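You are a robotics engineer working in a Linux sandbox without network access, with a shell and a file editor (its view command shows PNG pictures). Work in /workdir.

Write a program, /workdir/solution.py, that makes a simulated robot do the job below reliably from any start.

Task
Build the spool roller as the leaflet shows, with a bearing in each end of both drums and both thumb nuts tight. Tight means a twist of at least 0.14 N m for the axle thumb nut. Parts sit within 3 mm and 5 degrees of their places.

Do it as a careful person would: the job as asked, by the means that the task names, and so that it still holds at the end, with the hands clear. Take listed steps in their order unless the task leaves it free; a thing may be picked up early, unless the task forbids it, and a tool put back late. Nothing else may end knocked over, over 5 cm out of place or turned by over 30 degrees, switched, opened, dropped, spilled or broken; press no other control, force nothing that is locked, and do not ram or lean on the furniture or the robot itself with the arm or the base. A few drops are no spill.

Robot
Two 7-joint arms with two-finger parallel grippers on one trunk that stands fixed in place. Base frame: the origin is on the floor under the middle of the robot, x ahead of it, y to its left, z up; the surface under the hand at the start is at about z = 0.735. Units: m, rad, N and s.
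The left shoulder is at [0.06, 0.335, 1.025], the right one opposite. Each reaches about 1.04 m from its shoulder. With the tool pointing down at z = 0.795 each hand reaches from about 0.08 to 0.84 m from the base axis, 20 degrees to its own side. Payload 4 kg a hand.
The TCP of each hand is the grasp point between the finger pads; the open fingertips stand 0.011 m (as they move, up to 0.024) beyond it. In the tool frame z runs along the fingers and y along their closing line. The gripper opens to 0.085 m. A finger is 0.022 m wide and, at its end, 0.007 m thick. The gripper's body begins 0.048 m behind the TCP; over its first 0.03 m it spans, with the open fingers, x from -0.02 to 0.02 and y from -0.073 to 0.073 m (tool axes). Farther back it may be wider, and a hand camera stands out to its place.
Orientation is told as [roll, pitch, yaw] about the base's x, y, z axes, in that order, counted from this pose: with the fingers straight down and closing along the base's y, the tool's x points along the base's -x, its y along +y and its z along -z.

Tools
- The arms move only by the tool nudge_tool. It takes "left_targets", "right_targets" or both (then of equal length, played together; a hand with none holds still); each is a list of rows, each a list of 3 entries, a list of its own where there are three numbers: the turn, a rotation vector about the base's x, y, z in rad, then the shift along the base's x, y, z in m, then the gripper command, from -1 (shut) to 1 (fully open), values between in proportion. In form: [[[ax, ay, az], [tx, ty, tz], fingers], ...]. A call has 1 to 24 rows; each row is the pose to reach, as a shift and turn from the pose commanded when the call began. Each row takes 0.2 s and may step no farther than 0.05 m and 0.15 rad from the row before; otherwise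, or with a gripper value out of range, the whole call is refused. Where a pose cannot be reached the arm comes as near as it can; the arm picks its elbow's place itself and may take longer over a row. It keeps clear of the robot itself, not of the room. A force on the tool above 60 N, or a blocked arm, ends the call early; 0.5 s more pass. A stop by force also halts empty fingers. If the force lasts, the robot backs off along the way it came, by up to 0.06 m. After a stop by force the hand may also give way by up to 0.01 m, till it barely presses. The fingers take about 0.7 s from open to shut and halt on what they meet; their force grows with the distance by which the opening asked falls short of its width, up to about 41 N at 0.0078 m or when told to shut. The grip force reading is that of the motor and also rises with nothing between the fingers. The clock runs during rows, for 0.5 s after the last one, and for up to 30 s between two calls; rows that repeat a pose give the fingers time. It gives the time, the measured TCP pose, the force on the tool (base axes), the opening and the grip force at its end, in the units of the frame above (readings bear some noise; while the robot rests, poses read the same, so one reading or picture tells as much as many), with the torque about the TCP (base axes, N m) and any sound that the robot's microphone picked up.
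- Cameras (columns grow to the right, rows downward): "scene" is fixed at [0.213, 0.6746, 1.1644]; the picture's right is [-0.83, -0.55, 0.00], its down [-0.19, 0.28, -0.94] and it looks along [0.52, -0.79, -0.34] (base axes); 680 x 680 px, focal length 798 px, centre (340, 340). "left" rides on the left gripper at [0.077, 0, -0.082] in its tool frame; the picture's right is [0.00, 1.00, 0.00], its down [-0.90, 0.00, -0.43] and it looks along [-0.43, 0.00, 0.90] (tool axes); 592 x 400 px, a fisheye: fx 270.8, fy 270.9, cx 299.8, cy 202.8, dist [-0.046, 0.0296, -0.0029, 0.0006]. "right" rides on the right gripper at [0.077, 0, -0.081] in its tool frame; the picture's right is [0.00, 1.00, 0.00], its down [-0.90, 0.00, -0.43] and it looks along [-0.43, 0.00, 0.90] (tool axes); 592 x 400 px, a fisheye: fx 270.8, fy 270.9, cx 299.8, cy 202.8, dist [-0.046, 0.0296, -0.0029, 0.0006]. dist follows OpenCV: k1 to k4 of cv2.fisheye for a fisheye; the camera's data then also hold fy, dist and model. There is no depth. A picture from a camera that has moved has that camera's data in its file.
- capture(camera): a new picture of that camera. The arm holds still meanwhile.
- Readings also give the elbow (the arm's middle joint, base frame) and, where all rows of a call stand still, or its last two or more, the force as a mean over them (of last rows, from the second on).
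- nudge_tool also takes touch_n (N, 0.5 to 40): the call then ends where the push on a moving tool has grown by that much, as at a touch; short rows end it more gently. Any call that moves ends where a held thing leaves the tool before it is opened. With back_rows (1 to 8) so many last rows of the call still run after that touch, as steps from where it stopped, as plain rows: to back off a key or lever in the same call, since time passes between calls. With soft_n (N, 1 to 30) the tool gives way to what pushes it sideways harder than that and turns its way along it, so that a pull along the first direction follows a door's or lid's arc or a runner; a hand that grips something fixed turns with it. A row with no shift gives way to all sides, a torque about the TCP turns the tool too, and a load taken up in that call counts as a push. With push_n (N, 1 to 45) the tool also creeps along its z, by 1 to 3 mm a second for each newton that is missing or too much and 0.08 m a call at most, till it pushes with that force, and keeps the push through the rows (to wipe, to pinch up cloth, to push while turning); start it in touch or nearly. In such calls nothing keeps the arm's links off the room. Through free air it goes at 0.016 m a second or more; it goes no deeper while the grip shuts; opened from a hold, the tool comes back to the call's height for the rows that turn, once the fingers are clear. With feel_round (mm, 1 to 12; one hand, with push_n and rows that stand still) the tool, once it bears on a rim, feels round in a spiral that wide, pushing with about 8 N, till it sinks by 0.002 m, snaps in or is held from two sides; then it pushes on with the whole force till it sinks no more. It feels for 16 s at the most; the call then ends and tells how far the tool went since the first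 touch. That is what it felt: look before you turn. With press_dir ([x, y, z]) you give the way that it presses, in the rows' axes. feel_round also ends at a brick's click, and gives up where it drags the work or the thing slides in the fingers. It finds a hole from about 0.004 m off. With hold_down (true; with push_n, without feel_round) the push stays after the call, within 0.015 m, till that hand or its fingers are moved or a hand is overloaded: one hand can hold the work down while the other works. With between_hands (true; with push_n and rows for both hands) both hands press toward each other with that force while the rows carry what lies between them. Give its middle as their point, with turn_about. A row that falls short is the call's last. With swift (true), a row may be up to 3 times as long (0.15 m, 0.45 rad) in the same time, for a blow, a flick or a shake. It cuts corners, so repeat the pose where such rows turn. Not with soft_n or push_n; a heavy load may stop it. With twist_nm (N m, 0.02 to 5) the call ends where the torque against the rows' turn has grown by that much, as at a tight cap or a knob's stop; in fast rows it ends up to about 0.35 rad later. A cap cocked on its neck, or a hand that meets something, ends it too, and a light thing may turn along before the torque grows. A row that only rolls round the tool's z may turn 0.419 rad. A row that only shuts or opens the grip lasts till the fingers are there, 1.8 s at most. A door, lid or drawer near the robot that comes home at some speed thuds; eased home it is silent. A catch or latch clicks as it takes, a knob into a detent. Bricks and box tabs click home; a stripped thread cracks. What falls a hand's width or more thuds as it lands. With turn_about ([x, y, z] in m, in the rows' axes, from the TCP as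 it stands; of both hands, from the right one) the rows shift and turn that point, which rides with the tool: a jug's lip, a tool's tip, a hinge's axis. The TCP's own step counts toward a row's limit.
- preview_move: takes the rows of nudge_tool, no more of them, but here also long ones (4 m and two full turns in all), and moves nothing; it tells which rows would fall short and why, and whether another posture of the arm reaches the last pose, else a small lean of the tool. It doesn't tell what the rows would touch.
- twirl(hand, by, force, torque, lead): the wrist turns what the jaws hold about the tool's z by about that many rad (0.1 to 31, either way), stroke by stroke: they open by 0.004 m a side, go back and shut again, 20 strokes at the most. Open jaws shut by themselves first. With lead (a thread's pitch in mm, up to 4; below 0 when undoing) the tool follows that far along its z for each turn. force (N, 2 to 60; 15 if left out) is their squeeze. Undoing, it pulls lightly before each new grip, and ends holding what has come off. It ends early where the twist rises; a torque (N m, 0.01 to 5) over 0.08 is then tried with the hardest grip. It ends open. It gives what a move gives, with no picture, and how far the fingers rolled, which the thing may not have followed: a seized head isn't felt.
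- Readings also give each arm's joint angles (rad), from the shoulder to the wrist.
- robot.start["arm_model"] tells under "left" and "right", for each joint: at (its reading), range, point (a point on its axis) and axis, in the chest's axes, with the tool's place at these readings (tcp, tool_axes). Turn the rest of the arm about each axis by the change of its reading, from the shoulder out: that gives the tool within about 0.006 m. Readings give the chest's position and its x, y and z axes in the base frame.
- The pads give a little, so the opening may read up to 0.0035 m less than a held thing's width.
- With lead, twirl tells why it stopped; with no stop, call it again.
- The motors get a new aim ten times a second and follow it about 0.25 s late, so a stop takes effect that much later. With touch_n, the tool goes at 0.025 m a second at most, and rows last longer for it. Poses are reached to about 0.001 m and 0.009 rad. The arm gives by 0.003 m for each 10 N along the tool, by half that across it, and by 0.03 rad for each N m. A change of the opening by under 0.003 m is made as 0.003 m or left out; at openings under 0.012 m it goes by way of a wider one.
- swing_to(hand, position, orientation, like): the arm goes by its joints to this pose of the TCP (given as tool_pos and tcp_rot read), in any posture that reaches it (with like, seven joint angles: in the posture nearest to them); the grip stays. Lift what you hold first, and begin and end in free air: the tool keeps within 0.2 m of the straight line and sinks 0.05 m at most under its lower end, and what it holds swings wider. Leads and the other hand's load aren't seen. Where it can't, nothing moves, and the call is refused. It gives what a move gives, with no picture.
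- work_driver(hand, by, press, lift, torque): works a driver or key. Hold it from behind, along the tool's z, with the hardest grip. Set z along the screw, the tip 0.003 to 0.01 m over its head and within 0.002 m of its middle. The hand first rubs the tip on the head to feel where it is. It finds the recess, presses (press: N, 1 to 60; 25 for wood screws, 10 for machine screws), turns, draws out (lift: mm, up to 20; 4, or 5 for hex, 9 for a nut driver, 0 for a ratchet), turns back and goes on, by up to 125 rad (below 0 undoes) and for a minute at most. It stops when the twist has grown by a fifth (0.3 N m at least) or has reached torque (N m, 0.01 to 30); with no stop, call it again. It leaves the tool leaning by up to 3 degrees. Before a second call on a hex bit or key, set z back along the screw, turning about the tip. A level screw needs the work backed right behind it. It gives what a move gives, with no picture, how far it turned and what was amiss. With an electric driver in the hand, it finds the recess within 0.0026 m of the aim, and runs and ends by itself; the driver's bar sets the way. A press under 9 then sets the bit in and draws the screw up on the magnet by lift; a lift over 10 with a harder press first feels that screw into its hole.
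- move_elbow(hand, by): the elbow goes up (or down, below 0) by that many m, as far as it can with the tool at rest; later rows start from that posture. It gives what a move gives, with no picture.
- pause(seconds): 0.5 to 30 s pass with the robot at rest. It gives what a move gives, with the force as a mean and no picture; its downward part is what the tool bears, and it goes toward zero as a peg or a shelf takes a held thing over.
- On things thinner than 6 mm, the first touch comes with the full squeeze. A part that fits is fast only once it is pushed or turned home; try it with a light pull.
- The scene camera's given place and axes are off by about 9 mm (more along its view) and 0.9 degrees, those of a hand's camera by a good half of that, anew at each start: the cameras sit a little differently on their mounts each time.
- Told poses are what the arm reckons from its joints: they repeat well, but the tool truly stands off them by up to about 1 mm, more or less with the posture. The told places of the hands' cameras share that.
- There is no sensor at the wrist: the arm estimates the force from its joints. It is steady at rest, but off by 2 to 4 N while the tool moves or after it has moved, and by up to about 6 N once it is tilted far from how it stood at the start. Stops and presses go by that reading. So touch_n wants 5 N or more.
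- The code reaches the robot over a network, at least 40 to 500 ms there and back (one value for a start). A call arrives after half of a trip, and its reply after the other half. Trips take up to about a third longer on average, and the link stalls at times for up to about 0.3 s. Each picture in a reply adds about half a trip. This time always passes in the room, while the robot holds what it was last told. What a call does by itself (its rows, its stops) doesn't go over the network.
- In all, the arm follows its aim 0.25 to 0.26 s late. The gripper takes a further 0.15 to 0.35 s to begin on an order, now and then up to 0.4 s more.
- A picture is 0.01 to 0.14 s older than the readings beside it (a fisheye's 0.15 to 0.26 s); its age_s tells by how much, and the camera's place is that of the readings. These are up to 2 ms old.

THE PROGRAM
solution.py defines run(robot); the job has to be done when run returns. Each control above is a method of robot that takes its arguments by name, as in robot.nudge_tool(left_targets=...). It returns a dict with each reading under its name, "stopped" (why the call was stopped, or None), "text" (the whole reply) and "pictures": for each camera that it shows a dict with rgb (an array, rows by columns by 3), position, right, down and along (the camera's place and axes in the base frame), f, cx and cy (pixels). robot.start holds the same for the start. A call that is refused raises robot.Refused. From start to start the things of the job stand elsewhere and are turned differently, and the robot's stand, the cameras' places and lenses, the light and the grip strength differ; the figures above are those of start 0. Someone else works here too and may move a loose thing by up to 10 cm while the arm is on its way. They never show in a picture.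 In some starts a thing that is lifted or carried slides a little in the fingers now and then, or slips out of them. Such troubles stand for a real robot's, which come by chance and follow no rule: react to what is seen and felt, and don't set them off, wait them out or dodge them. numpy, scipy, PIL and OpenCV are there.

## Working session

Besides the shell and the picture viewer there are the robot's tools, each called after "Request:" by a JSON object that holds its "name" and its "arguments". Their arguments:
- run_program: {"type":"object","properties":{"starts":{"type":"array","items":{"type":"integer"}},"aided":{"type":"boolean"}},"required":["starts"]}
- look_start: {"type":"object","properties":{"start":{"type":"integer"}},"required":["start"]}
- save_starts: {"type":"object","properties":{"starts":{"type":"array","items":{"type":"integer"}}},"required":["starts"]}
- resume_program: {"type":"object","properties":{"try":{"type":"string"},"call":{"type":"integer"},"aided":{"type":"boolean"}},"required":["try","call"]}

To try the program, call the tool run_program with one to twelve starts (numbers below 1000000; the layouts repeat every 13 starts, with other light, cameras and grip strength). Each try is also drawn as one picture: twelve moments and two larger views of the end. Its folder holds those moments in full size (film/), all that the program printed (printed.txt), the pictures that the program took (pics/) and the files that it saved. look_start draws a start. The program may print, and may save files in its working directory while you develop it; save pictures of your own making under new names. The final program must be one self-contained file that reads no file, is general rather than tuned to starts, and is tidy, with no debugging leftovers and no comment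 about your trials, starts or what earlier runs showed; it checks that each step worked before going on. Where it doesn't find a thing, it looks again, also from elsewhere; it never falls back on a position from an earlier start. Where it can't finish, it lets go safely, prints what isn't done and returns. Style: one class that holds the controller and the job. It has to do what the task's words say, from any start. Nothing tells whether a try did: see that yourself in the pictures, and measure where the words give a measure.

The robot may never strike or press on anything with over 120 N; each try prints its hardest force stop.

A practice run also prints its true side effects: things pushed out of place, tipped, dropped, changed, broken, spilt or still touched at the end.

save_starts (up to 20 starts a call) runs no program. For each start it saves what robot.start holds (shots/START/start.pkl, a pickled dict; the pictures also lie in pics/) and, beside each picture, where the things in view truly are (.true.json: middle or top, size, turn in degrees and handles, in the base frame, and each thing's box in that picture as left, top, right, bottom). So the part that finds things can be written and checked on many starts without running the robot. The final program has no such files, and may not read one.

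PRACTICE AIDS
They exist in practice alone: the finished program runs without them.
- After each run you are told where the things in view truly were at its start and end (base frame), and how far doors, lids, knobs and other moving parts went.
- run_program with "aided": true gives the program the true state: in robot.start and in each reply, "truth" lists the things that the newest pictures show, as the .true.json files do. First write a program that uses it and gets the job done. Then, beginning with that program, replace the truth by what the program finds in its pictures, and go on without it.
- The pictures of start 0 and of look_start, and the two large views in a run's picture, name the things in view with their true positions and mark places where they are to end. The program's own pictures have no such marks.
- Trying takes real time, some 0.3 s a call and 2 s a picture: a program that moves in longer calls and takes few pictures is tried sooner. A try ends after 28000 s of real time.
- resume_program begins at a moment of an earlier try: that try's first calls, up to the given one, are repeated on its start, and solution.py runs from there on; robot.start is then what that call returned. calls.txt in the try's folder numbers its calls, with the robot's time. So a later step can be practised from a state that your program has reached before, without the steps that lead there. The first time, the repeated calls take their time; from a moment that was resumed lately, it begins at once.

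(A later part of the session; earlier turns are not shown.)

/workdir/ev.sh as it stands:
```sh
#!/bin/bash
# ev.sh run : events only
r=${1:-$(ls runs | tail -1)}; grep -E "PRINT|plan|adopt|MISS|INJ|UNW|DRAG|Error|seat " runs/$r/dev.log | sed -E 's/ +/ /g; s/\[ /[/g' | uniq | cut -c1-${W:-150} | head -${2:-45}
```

```bash
cd /workdir; ls runs | tail -3; W=170 ./ev.sh 028_start56 400 | grep -vE "adopt (nut|axle|drum|loose)|UNW|None$" | sed -n 1,75p
```

```text
027_start40
028_start56
028_start60
 adopt bearing match 0.98 at [0.7657 0.0652 0.7565] lean 0.0 yaw -0.0 TRUE err [0.7 0.2 0.5] tilt 0 yaw 90.0
 adopt bearing match 0.97 at [0.7455 0.1255 0.7565] lean 0.0 yaw -0.0 TRUE err [0.5 0.5 0.5] tilt 0 yaw 90.0
 adopt bearing match 0.96 at [0.7649 -0.2048 0.7565] lean 0.0 yaw 0.0 TRUE err [-0.1 0.2 0.5] tilt 0 yaw 90.0
 adopt bearing match 0.95 at [0.7449 -0.265 0.7565] lean 0.0 yaw 0.0 TRUE err [-0.1 -0. 0.5] tilt 0 yaw 90.0
 plan 3.2s to lean 0 bearing right cost 5.11 [0.7601 -0.206 0.7749] az 15 tilt 15 point [-0. 0. 19.]
 INJECTED DROP at [0.7323 -0.1324 0.8861] az 15 tilt 15 share 0.49
PRINT lower bearing 1: the bearing slipped out of the right hand
 seat None bearing match 0.21 at [0.7306 -0.1182 0.7873] lean 0.0 yaw 90.1 moved [-0. 0. 30.8] [-0. -0. 0.] TRUE err [-65.4 54.8 38.3] tilt 180 yaw 76.0
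PRINT lower bearing 1: the bearing isn't on its axle
 adopt bearing match 0.92 at [0.7654 0.0658 0.7565] lean 0.0 yaw 0.0 TRUE err [0.4 0.8 0.5] tilt 0 yaw 90.0
 adopt bearing match 0.95 at [0.7452 0.1258 0.7565] lean 0.0 yaw -0.0 TRUE err [0.2 0.8 0.5] tilt 0 yaw 90.0
 adopt bearing match 0.91 at [0.7455 -0.2646 0.7565] lean 0.0 yaw 0.0 TRUE err [0.5 0.4 0.5] tilt 0 yaw 90.0
 adopt bearing match 0.87 at [0.7956 -0.1728 0.7495] lean 0.0 yaw -0.0 TRUE err [-0.4 0.2 0.5] tilt 180 yaw 76.0
 plan 3.7s to lean 0 bearing right cost 3.72 [0.7974 -0.1723 0.7733] az 15 tilt 15 point [-8. 0. 22.5]
 INJECTED DROP at [0.7173 -0.1091 0.887 ] az 15 tilt 15 share 0.42
PRINT lower bearing 1: the bearing slipped out of the right hand
 seat None bearing match 0.21 at [0.7311 -0.1178 0.7883] lean 0.0 yaw 90.1 moved [-0. -0. 31.8] [0. -0. -0.] TRUE err [41.1 -15.8 39.3] tilt 0 yaw 66.0
PRINT lower bearing 1: the bearing isn't on its axle
 adopt bearing match 0.87 at [0.6901 -0.101 0.7495] lean 0.0 yaw 0.0 TRUE err [0.1 1. 0.5] tilt 0 yaw 66.0
 plan 1.0s to lean 0 bearing right cost 3.92 [0.692 -0.101 0.7733] az 0 tilt 15 point [-8. 0. 22.5]
 seat True bearing match 0.80 at [0.7313 -0.1196 0.7573] lean 0.0 yaw 90.2 moved [-0. -0.1 0.8] [0. 0. -0.] TRUE err [1.3 0.4 1.3] tilt 0 yaw 72.0
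PRINT lower bearing 1: in place
 plan 2.4s to lean 0 bearing right cost 6.74 [0.7407 -0.2658 0.7749] az 15 tilt 15 point [-0. 0. 19.]
 INJECTED DROP at [0.6996 -0.0416 0.886 ] az 15 tilt 15 share 0.77
PRINT lower bearing 2: the bearing slipped out of the right hand
 plan 2.0s to lean 0 bearing left cost 6.76 [0.7409 0.1283 0.7749] az -30 tilt 15 point [-0. 0. 19.]
 INJECTED DROP at [0.7013 -0.0339 0.8861] az -30 tilt 15 share 0.56
PRINT lower bearing 2: the bearing slipped out of the left hand
 adopt bearing match 0.91 at [0.7656 0.0657 0.7565] lean 0.0 yaw 0.0 TRUE err [0.6 0.7 0.5] tilt 0 yaw 90.0
 adopt bearing match 0.94 at [0.7058 -0.0376 0.7565] lean 0.0 yaw -0.0 TRUE err [0.8 0.4 0.5] tilt 0 yaw 89.0
 plan 1.7s to lean 0 bearing right cost 6.67 [0.6949 -0.0406 0.7731] az 15 tilt 37 point [-1. 0. 20.]
 seat False bearing match 0.77 at [0.7308 -0.0206 0.7623] lean 0.0 yaw 90.8 moved [0.1 0.1 5.8] [-0. 0. -0.] TRUE err [0.8 -0.6 -0.7] tilt 0 yaw 89.0
 PRESS plan
 seat False bearing match 0.75 at [0.7309 -0.0204 0.7619] lean 0.0 yaw 90.8 moved [0. -0. 5.4] [0. 0. -0.] TRUE err [1.9 -0.4 -1.1] tilt 0 yaw 89.0
 PRESS plan
 seat False bearing match 0.57 at [0.7296 -0.0193 0.7638] lean 0.0 yaw 91.0 moved [-0.1 0.1 7.4] [-0. -0. 0.] TRUE err [0.6 0.7 0.8] tilt 0 yaw 89.0
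PRINT lower bearing 2: the bearing sticks on its axle
 plan 0.9s to lean 0 bearing left cost 9.11 [0.7613 0.0681 0.7749] az -30 tilt 15 point [-0. 0. 19.]
 seat False bearing match 0.84 at [0.7302 -0.019 0.7704] lean 0.0 yaw 90.6 moved [-0.1 0.2 13.9] [-0. -0. 0.] TRUE err [0.2 1. 0.4] tilt 0 yaw 119.0
 PRESS plan
 seat False bearing match 0.81 at [0.7308 -0.0192 0.7708] lean 0.0 yaw 90.5 moved [-0.1 0.1 14.3] [-0. -0. -0.] TRUE err [0.8 0.8 0.8] tilt 0 yaw 120.0
 PRESS plan
 seat False bearing match 0.79 at [0.7305 -0.0191 0.7708] lean 0.0 yaw 90.6 moved [-0.1 0.1 14.3] [-0. -0. -0.] TRUE err [0.5 0.9 0.8] tilt 0 yaw 120.0
PRINT lower bearing 2: the bearing sticks on its axle
PRINT lower bearing 2: no bearing is to be seen
 adopt bearing match 0.68 at [0.6324 -0.0134 0.7401] lean 57.0 yaw -178.7 TRUE err [-97.6 6.6 -15.9] tilt 0 yaw 96.0
 DRAG bearing [0.6324 -0.0134 0.7401]
PRINT lower bearing 2: no hand can reach the bearing
 DRAG bearing [0.6324 -0.0134 0.7401]
PRINT lower bearing 2: no hand can reach the bearing
 DRAG bearing [0.6324 -0.0134 0.7401]
PRINT lower bearing 2: no hand can reach the bearing
PRINT lower bearing 2: no bearing is to be seen
PRINT lower bearing 2: no bearing is to be seen
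PRINT gave up on the lower bearing 2
PRINT Not done: lower bearing 2, drum 1, drum 2, upper bearing 1, upper bearing 2, loose cheek, thumb nut 1, thumb nut 2
```

```bash
cd /workdir && W=170 ./ev.sh 028_start60 400 | grep -vE "adopt (nut|loose)|UNW|None$" | sed -n 1,95p
```

```text
 adopt axle cheek match 0.94 at [0.6699 0.0198 0.7495] lean 0.0 yaw -90.0 TRUE err [-0.1 -0.2 -0. ] tilt 0 yaw -90.0
 adopt drum match 0.94 at [0.6775 0.3098 0.783 ] lean 0.0 yaw 3.0 TRUE err [-0.5 0.8 0. ] tilt 0 yaw 53.0
 adopt drum match 0.94 at [0.694 -0.241 0.783] lean 0.0 yaw 1.3 TRUE err [-0. -0. 0.] tilt 0 yaw -65.0
 adopt bearing match 0.97 at [0.6349 -0.1152 0.7565] lean 0.0 yaw -0.0 TRUE err [-0.1 -0.2 0.5] tilt 0 yaw -90.0
 adopt bearing match 0.97 at [0.6348 0.1551 0.7565] lean 0.0 yaw 0.0 TRUE err [-0.2 0.1 0.5] tilt 0 yaw -90.0
 adopt bearing match 0.97 at [0.6551 -0.1754 0.7565] lean 0.0 yaw 0.0 TRUE err [0.1 -0.4 0.5] tilt 0 yaw -90.0
 adopt bearing match 0.96 at [0.6548 0.2153 0.7565] lean 0.0 yaw 0.0 TRUE err [-0.2 0.3 0.5] tilt 0 yaw -90.0
 plan 5.4s to lean 0 bearing left cost 3.94 [0.6348 0.1551 0.7755] az -15 tilt 0 point [0. 0. 19.]
 INJECTED DROP at [0.6613 0.0578 0.8841] az -15 tilt 0 share 0.44
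PRINT lower bearing 1: the bearing slipped out of the left hand
 seat None bearing match 0.24 at [0.6709 0.0695 0.7556] lean 0.0 yaw -90.0 moved [-0. -0. -0.9] [-0. -0. -0.] TRUE err [23.9 15.5 0.6] tilt 37 yaw -133.0
PRINT lower bearing 1: the bearing isn't on its axle
 adopt axle cheek match 0.87 at [0.6704 0.0209 0.7495] lean 0.0 yaw -90.0 TRUE err [0.4 0.9 -0. ] tilt 0 yaw -90.0
 adopt drum match 0.86 at [0.6779 0.3094 0.783 ] lean 0.0 yaw -0.5 TRUE err [-0.1 0.4 0. ] tilt 0 yaw 53.0
 adopt drum match 0.90 at [0.6947 -0.2404 0.783 ] lean 0.0 yaw 13.2 TRUE err [0.7 0.6 0. ] tilt 0 yaw -65.0
 adopt bearing match 0.89 at [0.635 -0.1148 0.7565] lean 0.0 yaw -0.0 TRUE err [-0. 0.2 0.5] tilt 0 yaw -90.0
 adopt bearing match 0.91 at [0.655 -0.1749 0.7565] lean 0.0 yaw -0.0 TRUE err [0. 0.1 0.5] tilt 0 yaw -90.0
 adopt bearing match 0.89 at [0.6557 0.2151 0.7565] lean 0.0 yaw -0.0 TRUE err [0.7 0.1 0.5] tilt 0 yaw -90.0
 adopt bearing match 0.76 at [0.808 -0.0318 0.7555] lean 90.4 yaw 5.8 TRUE err [161. -85.8 0.5] tilt 37 yaw -133.0
 plan 5.4s to lean 0 bearing left cost 5.34 [0.6557 0.2151 0.7755] az -15 tilt 0 point [0. 0. 19.]
 INJECTED DROP at [0.6977 0.0825 0.8841] az -15 tilt -0 share 0.92
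PRINT lower bearing 1: the bearing slipped out of the left hand
 seat None bearing match 0.24 at [0.6709 0.0693 0.7557] lean 0.0 yaw -90.1 moved [-0.1 -0. -0.8] [0. -0. -0.] TRUE err [23.9 15.3 0.7] tilt 37 yaw -133.0
PRINT lower bearing 1: the bearing isn't on its axle
 plan 3.8s to lean 0 bearing right cost 7.42 [0.6307 -0.1173 0.7749] az 30 tilt 15 point [-0. 0. 19.]
 seat True bearing match 0.87 at [0.6711 0.0705 0.7573] lean 0.0 yaw -90.9 moved [0. 0. 0.8] [-0. 0. -0.] TRUE err [0.1 0.5 1.3] tilt 0 yaw -74.0
PRINT lower bearing 1: in place
 adopt bearing match 0.87 at [0.6978 0.0812 0.7495] lean 0.0 yaw -0.0 TRUE err [0.8 0.2 0.5] tilt 0 yaw -91.0
 plan 1.6s to lean 0 bearing left cost 2.69 [0.6978 0.0812 0.7715] az 15 tilt 0 point [0. 0. 22.]
 adopt bearing match 0.88 at [0.5012 0.04 0.7385] lean 0.0 yaw -0.0 TRUE err [0.2 0. 0.5] tilt 0 yaw -90.0
 plan 1.4s to lean 0 bearing left cost 3.70 [0.5029 0.0391 0.7623] az -30 tilt 15 point [-8. 0. 22.5]
 INJECTED DROP at [0.6683 -0.0468 0.8868] az -30 tilt 15 share 1.00
PRINT lower bearing 2: the bearing slipped out of the left hand
 seat None bearing match 0.21 at [0.6694 -0.0287 0.7578] lean 0.0 yaw -91.0 moved [0.1 -0. 1.3] [0. 0. 0.] TRUE err [1.4 20.3 2.8] tilt 41 yaw -97.0
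PRINT lower bearing 2: the bearing isn't on its axle
 adopt axle cheek match 0.85 at [0.6702 0.0198 0.7495] lean 0.0 yaw -91.2 TRUE err [0.2 -0.1 -0. ] tilt 0 yaw -91.0
 adopt drum match 0.88 at [0.6783 0.3091 0.783 ] lean 0.0 yaw -0.9 TRUE err [0.3 0.1 0. ] tilt 0 yaw 53.0
 adopt drum match 0.92 at [0.6943 -0.2411 0.783 ] lean 0.0 yaw -6.6 TRUE err [0.3 -0.1 0. ] tilt 0 yaw -65.0
 adopt bearing match 0.90 at [0.6555 -0.1746 0.7565] lean 0.0 yaw 0.0 TRUE err [0.5 0.4 0.5] tilt 0 yaw -90.0
 adopt bearing match 0.68 at [0.8025 0.083 0.7568] lean 95.5 yaw 43.6 TRUE err [131.5 13. 0.8] tilt 0 yaw -74.0
 adopt bearing match 0.68 at [0.808 0.0621 0.7569] lean 73.1 yaw -23.8 TRUE err [137. -7.9 0.9] tilt 0 yaw -74.0
 plan 1.4s to lean 0 bearing right cost 7.34 [0.6555 -0.1746 0.7755] az 60 tilt 0 point [0. 0. 19.]
 INJECTED DROP at [0.6659 -0.0207 0.8842] az 60 tilt 0 share 0.39
PRINT lower bearing 2: the bearing slipped out of the right hand
 seat None bearing match 0.37 at [0.6696 -0.0301 0.7571] lean 0.0 yaw -91.3 moved [0. 0. 0.6] [-0. -0. -0.] TRUE err [1.6 18.9 2.1] tilt 41 yaw -97.0
PRINT lower bearing 2: the bearing isn't on its axle
 adopt bearing match 0.76 at [0.6843 0.0739 0.7424] lean 56.1 yaw -180.0 TRUE err [13.3 3.9 -13.6] tilt 0 yaw -74.0
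 DRAG bearing [0.6843 0.0739 0.7424]
PRINT lower bearing 2: no hand can reach the bearing
 adopt axle cheek match 0.82 at [0.6707 0.0199 0.7495] lean 0.0 yaw -91.1 TRUE err [0.7 -0.1 -0. ] tilt 0 yaw -91.0
 adopt drum match 0.86 at [0.6781 0.3088 0.783 ] lean 0.0 yaw -1.9 TRUE err [0.1 -0.2 0. ] tilt 0 yaw 53.0
 adopt drum match 0.92 at [0.6945 -0.2413 0.783 ] lean 0.0 yaw -1.0 TRUE err [0.5 -0.3 0. ] tilt 0 yaw -65.0
 adopt bearing match 0.73 at [0.8076 -0.0307 0.7557] lean 89.2 yaw -9.8 TRUE err [139.6 18.3 0.7] tilt 41 yaw -97.0
 plan 1.3s to lean 0 ROUGH bearing left cost 6.46 [0.8062 -0.0304 0.7757] az -15 tilt 30 point [-3.5 0. 21. ]
PRINT lower bearing 2: the left hand didn't get hold of the bearing
PRINT lower bearing 2: no bearing is to be seen
 adopt bearing match 0.68 at [0.6521 0.0113 0.7545] lean 133.0 yaw -161.4 TRUE err [1.1 0.3 0.5] tilt 28 yaw -85.0
 plan 3.4s to lean 0 ROUGH bearing left cost 4.58 [0.6387 0.0149 0.7721] az -15 tilt 50 point [-4.5 0. 22. ]
 adopt bearing match 0.87 at [0.4806 -0.0603 0.7385] lean 0.0 yaw 0.0 TRUE err [0.6 0.7 0.5] tilt 0 yaw -161.0
 plan 1.4s to lean 0 bearing right cost 3.41 [0.4806 -0.0603 0.7605] az 30 tilt 0 point [0. 0. 22.]
 seat True bearing match 0.81 at [0.6709 -0.0292 0.7559] lean 0.0 yaw -90.1 moved [0.1 -0.1 -0.6] [0. 0. 0.] TRUE err [0.9 1.8 -0.1] tilt 0 yaw -179.0
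PRINT lower bearing 2: in place
 plan 0.2s to lean 0 drum left cost 0.01 [0.6747 0.3088 0.8279] az 0 tilt 20 point [0. 0. 10.]
 INJECTED DROP at [0.6483 0.0765 0.9417] az -0 tilt 20 share 1.00
PRINT drum 1: the drum slipped out of the left hand
 seat None drum match 0.09 at [0.6744 0.0681 0.8509] lean 0.0 yaw -92.0 moved [0. 0. 59.9] [0. -0. -0.] TRUE err [47.4 -17.9 64.9] tilt 13 yaw 62.0
PRINT drum 1: the drum isn't on its axle
 adopt axle cheek match 0.81 at [0.6707 0.0194 0.7495] lean 0.0 yaw -90.2 TRUE err [0.7 0.4 -0. ] tilt 0 yaw -90.0
 adopt drum match 0.90 at [0.6944 -0.2411 0.783 ] lean 0.0 yaw 5.0 TRUE err [0.4 -0.1 0. ] tilt 0 yaw -65.0
 adopt drum match 0.93 at [0.6264 0.0858 0.7869] lean 13.1 yaw -174.9 TRUE err [-0.6 -0.2 0.9] tilt 13 yaw 62.0
 adopt bearing match 0.76 at [0.8018 0.0768 0.7495] lean 0.0 yaw -0.0 TRUE err [131.8 7.8 -6.5] tilt 0 yaw -73.0
 plan 0.1s to lean 0 drum right cost 0.50 [0.6911 -0.242 0.8279] az 15 tilt 20 point [0. 0. 10.]
 INJECTED DROP at [0.6554 0.0631 0.9421] az 30 tilt 20 share 1.00
PRINT drum 1: the drum slipped out of the right hand
 MISSED axle cheek match 0.33 at [0.6716 0.0184 0.7495] lean 0.0 yaw -90.4 moved [0.7 -1.4 0. ] [-0. -0. -0.2] TRUE err [1.6 -0.6 -0. ] tilt 0 yaw -90.0
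PRINT drum 1: the axle cheek is no longer where it was
 adopt axle cheek match 0.67 at [0.6706 0.0193 0.7495] lean 0.0 yaw -90.2 TRUE err [0.6 0.3 0. ] tilt 0 yaw -90.0
 MISSED axle cheek match 0.31 at [0.6706 0.0185 0.7495] lean 0.0 yaw -90.0 moved [-0.9 -0.6 0. ] [-0. 0. -0.1] TRUE err [0.6 -0.5 0. ] tilt 0 yaw -90.0
PRINT drum 1: the axle cheek is no longer where it was
 adopt drum match 0.90 at [0.6264 0.0861 0.7866] lean 12.7 yaw -178.5 TRUE err [-0.6 0.1 0.6] tilt 13 yaw 62.0
 adopt axle cheek match 0.66 at [0.6712 0.0197 0.7495] lean 0.0 yaw -90.2 TRUE err [1.2 0.7 0. ] tilt 0 yaw -90.0
 adopt bearing match 0.62 at [0.7813 0.0933 0.7547] lean 112.1 yaw -139.2 TRUE err [111.3 24.3 -1.3] tilt 0 yaw -73.0
 MISSED axle cheek match 0.33 at [0.6714 0.0188 0.7495] lean 0.0 yaw -90.3 moved [0.2 -0.9 0. ] [-0. -0. -0.1] TRUE err [1.4 -0.2 0. ] tilt 0 yaw -90.0
PRINT drum 1: the axle cheek is no longer where it was
 adopt axle cheek match 0.64 at [0.6708 0.0199 0.7495] lean 0.0 yaw -90.0 TRUE err [0.8 0.9 0. ] tilt 0 yaw -90.0
 MISSED axle cheek match 0.29 at [0.6711 0.0183 0.7495] lean 0.0 yaw -90.3 moved [-0.1 -1.2 0. ] [-0. -0. -0.3] TRUE err [1.1 -0.7 0. ] tilt 0 yaw -90.0
PRINT drum 1: the axle cheek is no longer where it was
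 adopt axle cheek match 0.65 at [0.6712 0.0198 0.7495] lean 0.0 yaw -90.2 TRUE err [1.2 0.8 0. ] tilt 0 yaw -90.0
 MISSED axle cheek match 0.31 at [0.6704 0.019 0.7495] lean 0.0 yaw -90.0 moved [-0.8 -0.8 0. ] [-0. 0. 0.2] TRUE err [0.4 -0. 0. ] tilt 0 yaw -90.0
PRINT drum 1: the axle cheek is no longer where it was
 adopt drum match 0.89 at [0.6271 0.086 0.7865] lean 12.7 yaw -173.9 TRUE err [0.1 -0. 0.5] tilt 13 yaw 62.0
 adopt axle cheek match 0.67 at [0.671 0.0195 0.7495] lean 0.0 yaw -90.1 TRUE err [1. 0.5 0. ] tilt 0 yaw -90.0
 adopt bearing match 0.91 at [0.6681 -0.0582 0.7539] lean 24.5 yaw -87.3 TRUE err [0.1 -0.2 0.9] tilt 21 yaw -82.0
 MISSED axle cheek match 0.34 at [0.6712 0.0182 0.7495] lean 0.0 yaw -90.3 moved [0.7 -1.4 0. ] [-0. -0. -0.2] TRUE err [1.2 -0.8 0. ] tilt 0 yaw -90.0
PRINT drum 1: the axle cheek is no longer where it was
```

```bash
cd /workdir && ls && wc -l src/*.py && cat build.sh && cat src/a_geometry.py
```

```text
__pycache__
build.sh
core.py
d10.npy
dr.sh
dv.py
ed.py
ev.sh
geo.py
kin.py
last.sh
lg.sh
lib.py
m1.py
mock.py
mont.py
mounts.pkl
pics
rs.sh
runs
shots
show.py
slips.py
solution.py
src
src_bak1
src_bak2
src_wip0
start0
summ.py
sv.py
t1.py
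t10.py
t11.py
t12.py
t13.py
t14.py
t2.py
t20.py
t21.py
t3.py
t30.py
t31.py
t32.py
t33.py
t34.py
t35.py
t4.py
t5.py
t6.py
t7.py
t8.py
t9.py
tw.py
v
  301 src/a_geometry.py
  203 src/b_vision.py
  234 src/c_finding.py
  181 src/d_planning.py
  811 src/e_builder.py
  117 src/z_dev.py
 1847 total
#!/bin/bash
cd /workdir; cat src/[a-y]_*.py > core.py; cat core.py src/z_dev.py > solution.py
[ -n "$1" ] && echo "$1" >> solution.py
python -c "import ast;ast.parse(open('solution.py').read())"
"""Builds the spool roller: two bearings, two drums, two more bearings, the loose cheek, two thumb nuts.

Parts are found by colour and measured by fitting their outlines to the pictures.  Every move is
checked against solid models of the hands and of the things on the table.
"""
from functools import lru_cache
from itertools import groupby, product
from types import SimpleNamespace

import cv2
import numpy as np
from scipy import ndimage
from scipy.linalg import block_diag
from scipy.spatial.transform import Rotation

cv2.setNumThreads(1)

MM = 0.001
UP = np.array([0.0, 0.0, 1.0])
TABLE = 0.735
BOARD = TABLE + 11 * MM
HANDS = ("left", "right")
OTHER = {"left": "right", "right": "left"}
SIDE = {"left": 1.0, "right": -1.0}


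# ---------------------------------------------------------------- poses (4 x 4 matrices)

def unit(v):
    return v / (np.linalg.norm(v, axis=-1, keepdims=True) + 1e-12)


def turn(vector):
    return Rotation.from_rotvec(vector).as_matrix()


def turn_vector(matrix):
    return Rotation.from_matrix(matrix).as_rotvec()


def frame(position=(0, 0, 0), rotation=np.eye(3)):
    pose = np.eye(4)
    pose[:3, :3], pose[:3, 3] = rotation, position
    return pose


def apply(pose, points):
    return np.asarray(points) @ pose[:3, :3].T + pose[:3, 3]


def shifted(pose, shift):
    return frame(pose[:3, 3] + shift, pose[:3, :3])


def nudged(pose, twist):
    """The pose shifted and turned about its own origin, both in base axes."""
    return frame(pose[:3, 3] + twist[:3], turn(twist[3:]) @ pose[:3, :3])


def twist_between(start, end):
    return np.r_[end[:3, 3] - start[:3, 3], turn_vector(end[:3, :3] @ start[:3, :3].T)]


def near(start, end, distance, angle=0.1):
    twist = twist_between(start, end)
    return np.linalg.norm(twist[:3]) < distance and np.linalg.norm(twist[3:]) < angle


def heading(vector):
    return np.degrees(np.arctan2(vector[1], vector[0]))


def wrapped(degrees):
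    return (degrees + 180.0) % 360.0 - 180.0


def leaning(azimuth, tilt):
    """The rotation whose z leans by tilt from straight up toward azimuth (degrees)."""
    return turn(np.radians(azimuth) * UP) @ turn([0, np.radians(tilt), 0])


def pointing(azimuth, tilt):
    """Tool axes with the fingers tilted from straight down toward azimuth, the camera ahead."""
    return leaning(azimuth, -tilt) @ np.diag([1.0, -1.0, -1.0])


def tilt_of(pose):
    return np.degrees(np.arccos(np.clip(pose[2, 2], -1, 1)))


# ---------------------------------------------------------------- solids
# One row a solid: centre, half sizes, round or not, colour, axes.

PLAIN, ORANGE, BLUE, RED, BRASS, BLACK, STEEL, GREY, HOLE, EYE = range(10)
NO_SOLIDS = np.zeros((0, 17))


def block(centre, half, colour=PLAIN, rotation=np.eye(3)):
    return np.r_[np.array(centre) * MM, np.array(half) * MM, 0, colour, rotation.ravel()][None]


def rod(radius, low, high, colour=PLAIN, x=0.0):
    solid = block((x, 0, (low + high) / 2), (radius, radius, (high - low) / 2), colour)
    solid[0, 6] = 1
    return solid


def placed(solids, pose):
    solids = solids.copy()
    solids[:, :3] = apply(pose, solids[:, :3])
    solids[:, 8:] = (pose[:3, :3] @ solids[:, 8:].reshape(-1, 3, 3)).reshape(-1, 9)
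    return solids


def in_solid_axes(vectors, solids):
    axes = solids[:, 8:].reshape(-1, 3, 3).transpose(1, 0, 2).reshape(3, -1)
    return (vectors @ axes).reshape(len(vectors), len(solids), 3)


def local_points(points, solids):
    return in_solid_axes(points, solids) - np.einsum("mi,mij->mj", solids[:, :3], solids[:, 8:].reshape(-1, 3, 3))


def distances(points, solids):
    """Signed distance of each point from each solid."""
    local = local_points(points, solids)
    beyond = np.abs(local) - solids[:, 3:6]
    rods = solids[:, 6] > 0
    beyond[:, rods, 0] = np.hypot(local[:, rods, 0], local[:, rods, 1]) - solids[rods, 3]
    beyond[:, rods, 1] = -1
    return np.linalg.norm(np.maximum(beyond, 0), axis=2) + np.minimum(beyond.max(2), 0)


def ray_depths(origin, rays, solids):
    """How far each ray runs to each solid; infinite where it misses."""
    start, way = local_points(origin[None], solids), in_solid_axes(rays, solids) + 1e-12
    middle, spread = -start / way, solids[:, 3:6] / np.abs(way)
    rods = solids[:, 6] > 0
    s, w = start[:, rods, :2], way[:, rods, :2]
    square = (w * w).sum(2)
    nearest = -(s * w).sum(2) / square
    inside = nearest ** 2 - ((s * s).sum(2) - solids[rods, 3] ** 2) / square
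    middle[:, rods, 0], spread[:, rods, 0] = nearest, np.sign(inside) * np.sqrt(np.abs(inside))
    enter, leave = (middle - spread).max(2), (middle + spread).min(2)
    return np.where((enter < leave) & (enter > 0), enter, np.inf)


def as_balls(solids):
    """Balls (centre, radius) that fill the solids."""
    balls = []
    for solid in solids:
        half = solid[3:6]
        radius = max(half.min(), half.max() / 12)
        room = np.maximum(half - radius, 0)
        steps = [np.linspace(-r, r, int(np.ceil(1.8 * r / radius)) + 1) for r in room]
        centres = np.array(list(product(*steps)))
        if solid[6]:
            centres[:, :2] *= np.minimum(1, room[0] / (np.hypot(*centres[:, :2].T) + 1e-9))[:, None]
        balls.append(np.c_[centres @ solid[8:].reshape(3, 3).T + solid[:3], np.full(len(centres), radius)])
    return np.vstack(balls)


def fingertip(opening):
    """How far the fingertips stand beyond the TCP."""
    return np.interp(opening, [0.025, 0.045, 0.06, 0.085], [0.024, 0.022, 0.019, 0.011])


def hand_solids(opening):
    """Fingers, gripper, camera and last arm link, in the tool frame."""
    gap, tip = opening / MM / 2, fingertip(opening) / MM
    solids = [block((0, 0, -66), (20, max(60, gap + 31), 18)), rod(42, -150, -72), rod(47, -360, -140),
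              block((84, 0, -97), (17, 17, 17)), block((55, 0, -112), (25, 12, 12)),
              block((-45, 0, -115), (12, 20, 22)), block((55, 0, -165), (25, 45, 20))]
    for side in (-1, 1):
        solids += [block((0, side * (gap + 3.75), tip - 19), (11, 3.75, 19)),
                   block((0, side * (gap + 9), tip - 30), (11, 6, 11)),
                   block((0, side * (gap + 16), tip - 53), (19, 17, 15))]
    return np.vstack(solids)


# ---------------------------------------------------------------- outlines
# One row a point of an edge: place, tangent, outward direction, the normals of the two faces that
# meet there, colour, and how squarely the first face has to be seen.

def edge_rows(points, tangents, outward, first, second, colour, squareness=0.0):
    columns = [np.broadcast_to(c, points.shape) for c in (points * MM, tangents, outward, first, second)]
    return np.c_[np.hstack(columns), np.full(len(points), colour), np.full(len(points), squareness)]


def circle(radius, count, x=0.0):
    angle = np.linspace(0, 2 * np.pi, 2 * count + 1)[1::2]
    normals = np.c_[np.cos(angle), np.sin(angle), 0 * angle]
    return radius * normals + [x, 0, 0], normals


def polygon(corners, step):
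    """Points and outward normals along a counterclockwise line."""
    points, normals = [], []
    for a, b in zip(corners, corners[1:]):
        way = np.r_[np.subtract(b, a), 0]
        count = max(1, round(np.linalg.norm(way) / step))
        points += [np.r_[a, 0] + way * (k + 0.5) / count for k in range(count)]
        normals += [np.cross(unit(way), UP)] * count
    return np.array(points), np.array(normals)


def rims(line, low, high, colour):
    """The lower and upper edge of a wall that stands on the line."""
    points, normals = line
    return np.vstack([edge_rows(points + z * UP, np.cross(UP, normals), normals + cap, cap, normals, colour)
                      for z, cap in ((low, -UP), (high, UP))])


def flanks(radius, low, high, count, colour, x=0.0):
    """Lines along a cylinder, of which a camera sees the two at its sides."""
    points, normals = circle(radius, 36, x)
    half = turn(UP * np.pi / 36)
    return np.vstack([edge_rows(points + z * UP, UP, normals, normals @ half, normals @ half.T, colour)
                      for z in np.linspace(low, high, count + 2)[1:-1]])


def marking(line, z, facing, colour, inward=False, squareness=0.3):
    """The border of a patch of colour on a flat face."""
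    points, normals = line
    return edge_rows(points + z * UP, np.cross(UP, normals), -normals if inward else normals, facing * UP,
                     0 * UP, colour, squareness)


def placed_edges(edges, pose):
    edges = edges.copy()
    edges[:, :15] = (edges[:, :15].reshape(-1, 3) @ pose[:3, :3].T).reshape(-1, 15)
    edges[:, :3] += pose[:3, 3]
    return edges


# ---------------------------------------------------------------- the kit (mm, about each part's middle)

AXLE_X = 50.0
AXLE_TIP = 92.5


def model(solids, edges, colour, radius, height, stand=0.0):
    """Stand is the height of the peg or supports on which the kit holds the part."""
    return SimpleNamespace(solids=np.vstack(solids), edges=np.vstack(edges), colour=colour, radius=radius * MM,
                           height=height * MM, stand=stand * MM)


def cheek_model(with_axles):
    lobe = [(AXLE_X + 15 * np.cos(a), 15 * np.sin(a)) for a in np.radians(np.linspace(15, 142, 13))]
    half = [(0, -13), (28, -13), (36, -23), (72.6, -23), (72.9, -18.5), (66, -2)] + lobe + [(36, 8.7), (0, 9.3)]
    corners = half + [(-x, y) for x, y in half[-2::-1]]
    solids, edges = [block((0, -2, 0), (50, 10.5, 3.5), ORANGE)], [rims(polygon(corners, 3), -3.5, 3.5, ORANGE)]
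    for x in (-AXLE_X, AXLE_X):
        solids += [rod(14.6, -3.5, 3.5, ORANGE, x), block((1.02 * x, -11, 0), (14.5, 11.5, 3.5), ORANGE),
                   block((1.3 * x, -19, 0), (6, 3.5, 3.5), ORANGE)]
        if with_axles:
            solids.append(rod(4, 3.5, AXLE_TIP, STEEL, x))
            edges.append(flanks(4, 20, 88, 10, STEEL, x))
        else:
            points, normals = circle(4.3, 20, x)
            edges.append(rims((points, -normals), -3.5, 3.5, EYE))
    return model(solids, edges, ORANGE, 20, 7, 0 if with_axles else 9)


def bearing_model():
    edges = [marking(circle(radius, 28), 3.5 * end, end, RED, inward)
             for end in (-1, 1) for radius, inward in ((9.3, False), (6.1, True))]
    return model([rod(11, -3.5, 3.5)], edges, RED, 11, 7, 7)


def drum_model():
    solids = [rod(15, -37, 37, BLUE), rod(18, -37, -34, BLUE), rod(18, 34, 37, BLUE)]
    edges = [rims(circle(18, 40), -37, -34, BLUE), rims(circle(18, 40), 34, 37, BLUE), flanks(15, -34, 34, 14, BLUE)]
    return model(solids, edges, BLUE, 18, 74)


def nut_model():
    edges = [rims(circle(12.2, 32), -2.5, 7, BLACK), flanks(12.2, -2.5, 7, 3, BLACK),
             marking(circle(4, 16), 7, 1, HOLE), marking(circle(4, 10), -7, -1, HOLE, squareness=0.6),
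             rims(circle(7.5, 24), -7, -2.5, BRASS), flanks(7.5, -7, -2.5, 2, BRASS)]
    return model([rod(12.2, -2.5, 7, BLACK), rod(7.5, -7, -2.5, BRASS)], edges, BLACK, 12.2, 14)


def board_model():
    line = polygon([(-300, -150), (300, -150), (300, 150), (-300, 150), (-300, -150)], 15)
    return model([block((0, 0, -5.5), (300, 150, 5.5))], [marking(line, 0, 1, GREY, squareness=0.1)], GREY, 0, 11)


MODELS = {"axle cheek": cheek_model(True), "loose cheek": cheek_model(False), "drum": drum_model(),
          "bearing": bearing_model(), "nut": nut_model(), "board": board_model()}
STANDS = {"bearing": np.vstack([rod(4, -3.5, 0.5), rod(8, -10.5, -3.5)]),
          "loose cheek": np.vstack([block((x, -2, -8), (5, 14, 4.5)) for x in (-27, 27)])}
LEAFLET = block((0, 240, 115), (225, 25, 150), PLAIN, turn([np.radians(-25), 0, 0]))
TABLE_TOP = block((700, 0, TABLE / MM - 50), (900, 1200, 50))

# The leaflet's steps: the part, its places along the axle cheek, and the height of its middle above the cheek's.
STEPS = (("lower bearing", "bearing", (-AXLE_X, AXLE_X), 7.0),
         ("drum", "drum", (-AXLE_X, AXLE_X), 41.5),
         ("upper bearing", "bearing", (-AXLE_X, AXLE_X), 76.0),
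         ("loose cheek", "loose cheek", (0.0,), 83.0),
         ("thumb nut", "nut", (-AXLE_X, AXLE_X), 94.0))
```

```bash
cd /workdir && cat src/b_vision.py
```

```text
# ---------------------------------------------------------------- pictures

# For each colour: weights of red, green and blue that make it stand out, and the least step of that
# sum, as a share of the brightness, that counts as an edge.  No weights: any change counts.
CUES = {ORANGE: ((1, -1, 0), 0.25), EYE: ((1, -1, 0), 0.25), BLUE: ((-0.5, -0.5, 1), 0.25),
        RED: ((1, -0.5, -0.5), 0.18), BRASS: ((0, 1, -1), 0.2), GREY: ((-1, 0, 1), 0.15),
        HOLE: ((-0.33, -0.33, -0.33), 0.25), BLACK: ((0, 0, 0), 0.12), STEEL: ((0, 0, 0), 0.12),
        PLAIN: ((0, 0, 0), 0.12)}
CUE_TABLE = np.array([np.r_[CUES[colour]] for colour in sorted(CUES)], np.float32)


def camera_pose(picture):
    axes = np.column_stack([picture["right"], picture["down"], picture["along"]])
    return frame(picture["position"], Rotation.from_matrix(axes).as_matrix())


def lens_factor(picture, angle):
    return 1 + sum(k * angle ** (2 * n + 2) for n, k in enumerate(picture["dist"]))


def focal_lengths(picture):
    return np.array([picture["f"], picture.get("fy", picture["f"])])


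def project(view, points):
    picture, local = view.picture, (points - view.pose[:3, 3]) @ view.pose[:3, :3]
    if "dist" in picture:
        off_axis = np.hypot(local[..., 0], local[..., 1]) + 1e-12
        angle = np.minimum(np.arctan2(off_axis, local[..., 2]), 1.5)
        scale = angle * lens_factor(picture, angle) / off_axis
    else:
        scale = 1 / np.maximum(local[..., 2], 1e-3)
    return local[..., :2] * scale[..., None] * focal_lengths(picture) + [picture["cx"], picture["cy"]]


def rays_through(view, pixels):
    picture = view.picture
    flat = (np.asarray(pixels, float) - [picture["cx"], picture["cy"]]) / focal_lengths(picture)
    if "dist" in picture:
        angle = off_axis = np.hypot(flat[:, 0], flat[:, 1]) + 1e-12
        for _ in range(6):
            angle = off_axis / lens_factor(picture, angle)
        flat = flat * (np.tan(np.minimum(angle, 1.5)) / off_axis)[:, None]
    return unit(np.c_[flat, np.ones(len(flat))]) @ view.pose[:3, :3].T


def on_level(view, rays, z):
    eye = view.pose[:3, 3]
    return eye + rays * ((z - eye[2]) / np.minimum(rays[:, 2], -0.02))[:, None]


def in_picture(view, pixels, border=6):
    picture = view.picture
    rows, columns = picture["rgb"].shape[:2]
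    inside = (np.abs(pixels - [columns / 2, rows / 2]) < [columns / 2 - border, rows / 2 - border]).all(-1)
    if "dist" in picture:
        inside &= np.hypot(pixels[..., 0] - columns / 2, pixels[..., 1] - rows / 2) < columns / 2 - border - 6
    return inside


def sample(view, pixels):
    pixels = pixels.astype(np.float32)
    return cv2.remap(view.picture["rgb"], pixels[..., 0], pixels[..., 1], cv2.INTER_LINEAR).astype(np.float32)


def standout(rgb, colour):
    return rgb @ CUE_TABLE[colour, :3] / (rgb.mean(-1) + 10)


def near_sight(eye, centre, radius, solids):
    """The solids that may cover, or lie behind, a ball as seen from the eye."""
    way, offsets = unit(centre - eye), solids[:, :3] - eye
    along = offsets @ way
    aside = np.linalg.norm(offsets - along[:, None] * way, axis=1)
    cone = 1.2 * radius * np.maximum(along / np.linalg.norm(centre - eye), 1)
    return solids[aside < np.linalg.norm(solids[:, 3:6], axis=1) + cone]


def seen_edges(view, edges, solids):
    """Those edge points that the view should show, with the direction across the edge."""
    eye = view.pose[:3, 3]
    back = unit(eye - edges[:, :3])
    shown = ((back * edges[:, 9:12]).sum(1) > edges[:, 16]) != ((back * edges[:, 12:15]).sum(1) > 0)
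    edges, back = edges[shown], back[shown]
    shown = in_picture(view, project(view, edges[:, :3]))
    edges, back = edges[shown], back[shown]
    across = unit(np.cross(edges[:, 3:6], back))
    across *= np.sign((across * edges[:, 6:9]).sum(1))[:, None]
    if len(edges):
        centre = edges[:, :3].mean(0)
        solids = near_sight(eye, centre, np.linalg.norm(edges[:, :3] - centre, axis=1).max(), solids)
        probes = edges[:, :3] + 0.8 * MM * across + 0.3 * MM * edges[:, 9:12] - eye
        depths = ray_depths(eye, unit(probes), solids)
        covered = depths < np.linalg.norm(probes, axis=1)[:, None] - 1 * MM
        blended = np.isfinite(depths) & (solids[:, 7] == edges[:, 15:16])
        shown = ~(covered | blended).any(1)
        edges, across = edges[shown], across[shown]
    return edges[:, :3], across, edges[:, 15].astype(int)


def edge_offsets(view, points, across, colours, reach):
    """Searches across each edge point for the edge: its offset in pixels, and whether there is one."""
    pixel = np.linalg.norm(points - view.pose[:3, 3], axis=1) / view.picture["f"]
    steps = np.arange(-reach - 2.5, reach + 2.6, 0.5)
    rgb = sample(view, project(view, points[:, None] + (across * pixel[:, None])[:, None] * steps[:, None]))
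    weights, least = CUE_TABLE[colours, :3], CUE_TABLE[colours, 3]
    level, brightness = np.einsum("nkc,nc->nk", rgb, weights), rgb.mean(2) + 10
    by_hue = np.abs(weights.sum(1)) < 0.1
    share = np.where(by_hue[:, None], level / brightness, np.sign(weights.sum(1))[:, None] * np.log(brightness))
    drop = share[:, :-4] - share[:, 4:]
    slope = np.maximum(level[:, :-2] - level[:, 2:], 0)[:, 1:-1]
    free = ~weights.any(1)
    if free.any():
        logs = np.log(rgb[free] + 10)
        drop[free] = np.sqrt(((logs[:, :-4] - logs[:, 4:]) ** 2).mean(2))
        slope[free] = ((rgb[free][:, :-2] - rgb[free][:, 2:]) ** 2).sum(2)[:, 1:-1]
    steps = steps[2:-2]
    rows = np.arange(len(points))
    best = 3 + (drop * np.exp(-0.5 * (steps / reach) ** 2))[:, 3:-3].argmax(1)
    window = best[:, None] + np.arange(-3, 4)
    mass = slope[rows[:, None], window] ** 2 + 1e-6
    peak = drop[rows, best]
    found = (peak > least) & (peak >= 0.9 * drop[rows[:, None], window].max(1))
    glow = 0.25 * np.isin(colours, (ORANGE, EYE)) - 0.3 * (colours == BLUE)
    return (mass * steps[window]).sum(1) / mass.sum(1) - glow, found, pixel


def edge_pulls(view, edges, solids, reach):
    """For the edges found: their points, the pixels that a metre of shift is worth, their offsets.

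    Also, by colour, how many edge points the view should show and how many it does show in place.
    """
    points, across, colours = seen_edges(view, edges, solids)
    if len(points) < 6:
        return np.zeros((0, 3)), np.zeros((0, 3)), np.zeros(0), np.zeros((2, len(CUE_TABLE)))
    offsets, found, pixel = edge_offsets(view, points, across, colours, reach)
    in_place = found / (1 + (offsets / 1.3) ** 4)
    counts = [np.bincount(colours, weights, len(CUE_TABLE)) for weights in (None, in_place)]
    return points[found], (across / pixel[:, None])[found], offsets[found], np.array(counts)


def fit(things, views, obstacles, reaches=(6, 3, 2, 2), mount=None):
    """Moves the things until their outlines lie on the edges in the views, and notes how well they do.

    A thing's leeway says how far it may shift and turn; all views but the last may slip a little.
    Given the leeway of the camera on its mount, this corrects the camera too and returns that.
    """
    slips = [SLIP] * (len(views) - 1) + [SLIP * (1e-3 if mount is None else 1)]
    leeways = [thing.leeway for thing in things] + slips + [SLIP * 1e-3 if mount is None else mount]
    stiffness = block_diag(*[np.linalg.inv(leeway @ leeway.T) for leeway in leeways])
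    state = np.zeros((len(leeways), 6))
    starts = [thing.pose for thing in things]
    for reach in reaches:
        solids = np.vstack([obstacles] + [placed(thing.solids, thing.pose) for thing in things])
        counts = np.zeros((len(things), len(views), 2, len(CUE_TABLE)))
        rows, offsets = [], []
        for v, view in enumerate(views):
            mounted = view.pose @ nudged(np.eye(4), state[-1])
            slipped = SimpleNamespace(picture=view.picture, pose=nudged(mounted, state[len(things) + v]))
            eye, axes, blockers = slipped.pose[:3, 3], slipped.pose[:3, :3], np.vstack([solids, view.hands])
            for n, thing in enumerate(things):
                points, pull, offset, counts[n, v] = edge_pulls(slipped, placed_edges(thing.edges, thing.pose),
                                                                blockers, reach)
                row, lever = np.zeros((len(pull), len(leeways), 6)), np.cross(points - eye, pull)
                row[:, n] = np.c_[pull, np.cross(points - thing.pose[:3, 3], pull)]
                row[:, len(things) + v] = -np.c_[pull, lever]
                row[:, -1] = -np.c_[pull @ axes, lever @ axes]
                rows.append(row.reshape(len(pull), state.size))
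                offsets.append(offset)
        rows, offsets = np.vstack(rows), np.concatenate(offsets)
        step = np.zeros(state.size)
        for softness in (reach / 2, reach / 3, reach / 4):
            weighted = rows.T / (1 + ((offsets - rows @ step) / softness) ** 2)
            step = np.linalg.solve(weighted @ rows + stiffness, weighted @ offsets - stiffness @ state.ravel())
        state += step.reshape(-1, 6)
        for thing, start, twist, count in zip(things, starts, state, counts):
            thing.pose, thing.expected, thing.matched = nudged(start, twist), count[:, 0], count[:, 1]
            thing.match = thing.matched.sum() / (thing.expected.sum() + 5)
    return nudged(np.eye(4), state[-1])


def leeway_of(shift, turns, axes=np.eye(3)):
    """Standard deviations (mm, degrees) along and about the given axes."""
    return np.kron(np.eye(2), axes) @ np.diag(np.r_[np.multiply(shift, MM), np.radians(turns)])


SLIP = leeway_of((0.5, 0.5, 0.5), (0.12, 0.12, 0.12))
RESTING = leeway_of((10, 10, 0.05), (0.02, 0.02, 15))
LEVEL = leeway_of((10, 10, 4), (0.02, 0.02, 15))
FREE = leeway_of((6, 6, 3), (15, 15, 15))
ON_AXLE = leeway_of((0.3, 0.3, 5), (0.2, 0.2, 0.2))
MOUNTING = leeway_of((5, 5, 5), (0.5, 0.5, 0.5))


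def new_thing(kind, pose=None, leeway=RESTING):
    """A thing whose pose is None isn't known to be anywhere."""
    return SimpleNamespace(kind=kind, pose=pose, leeway=leeway, match=0.0, **vars(MODELS[kind]))


def copy_of(thing, **changes):
    return SimpleNamespace(**{**vars(thing), **changes})
```

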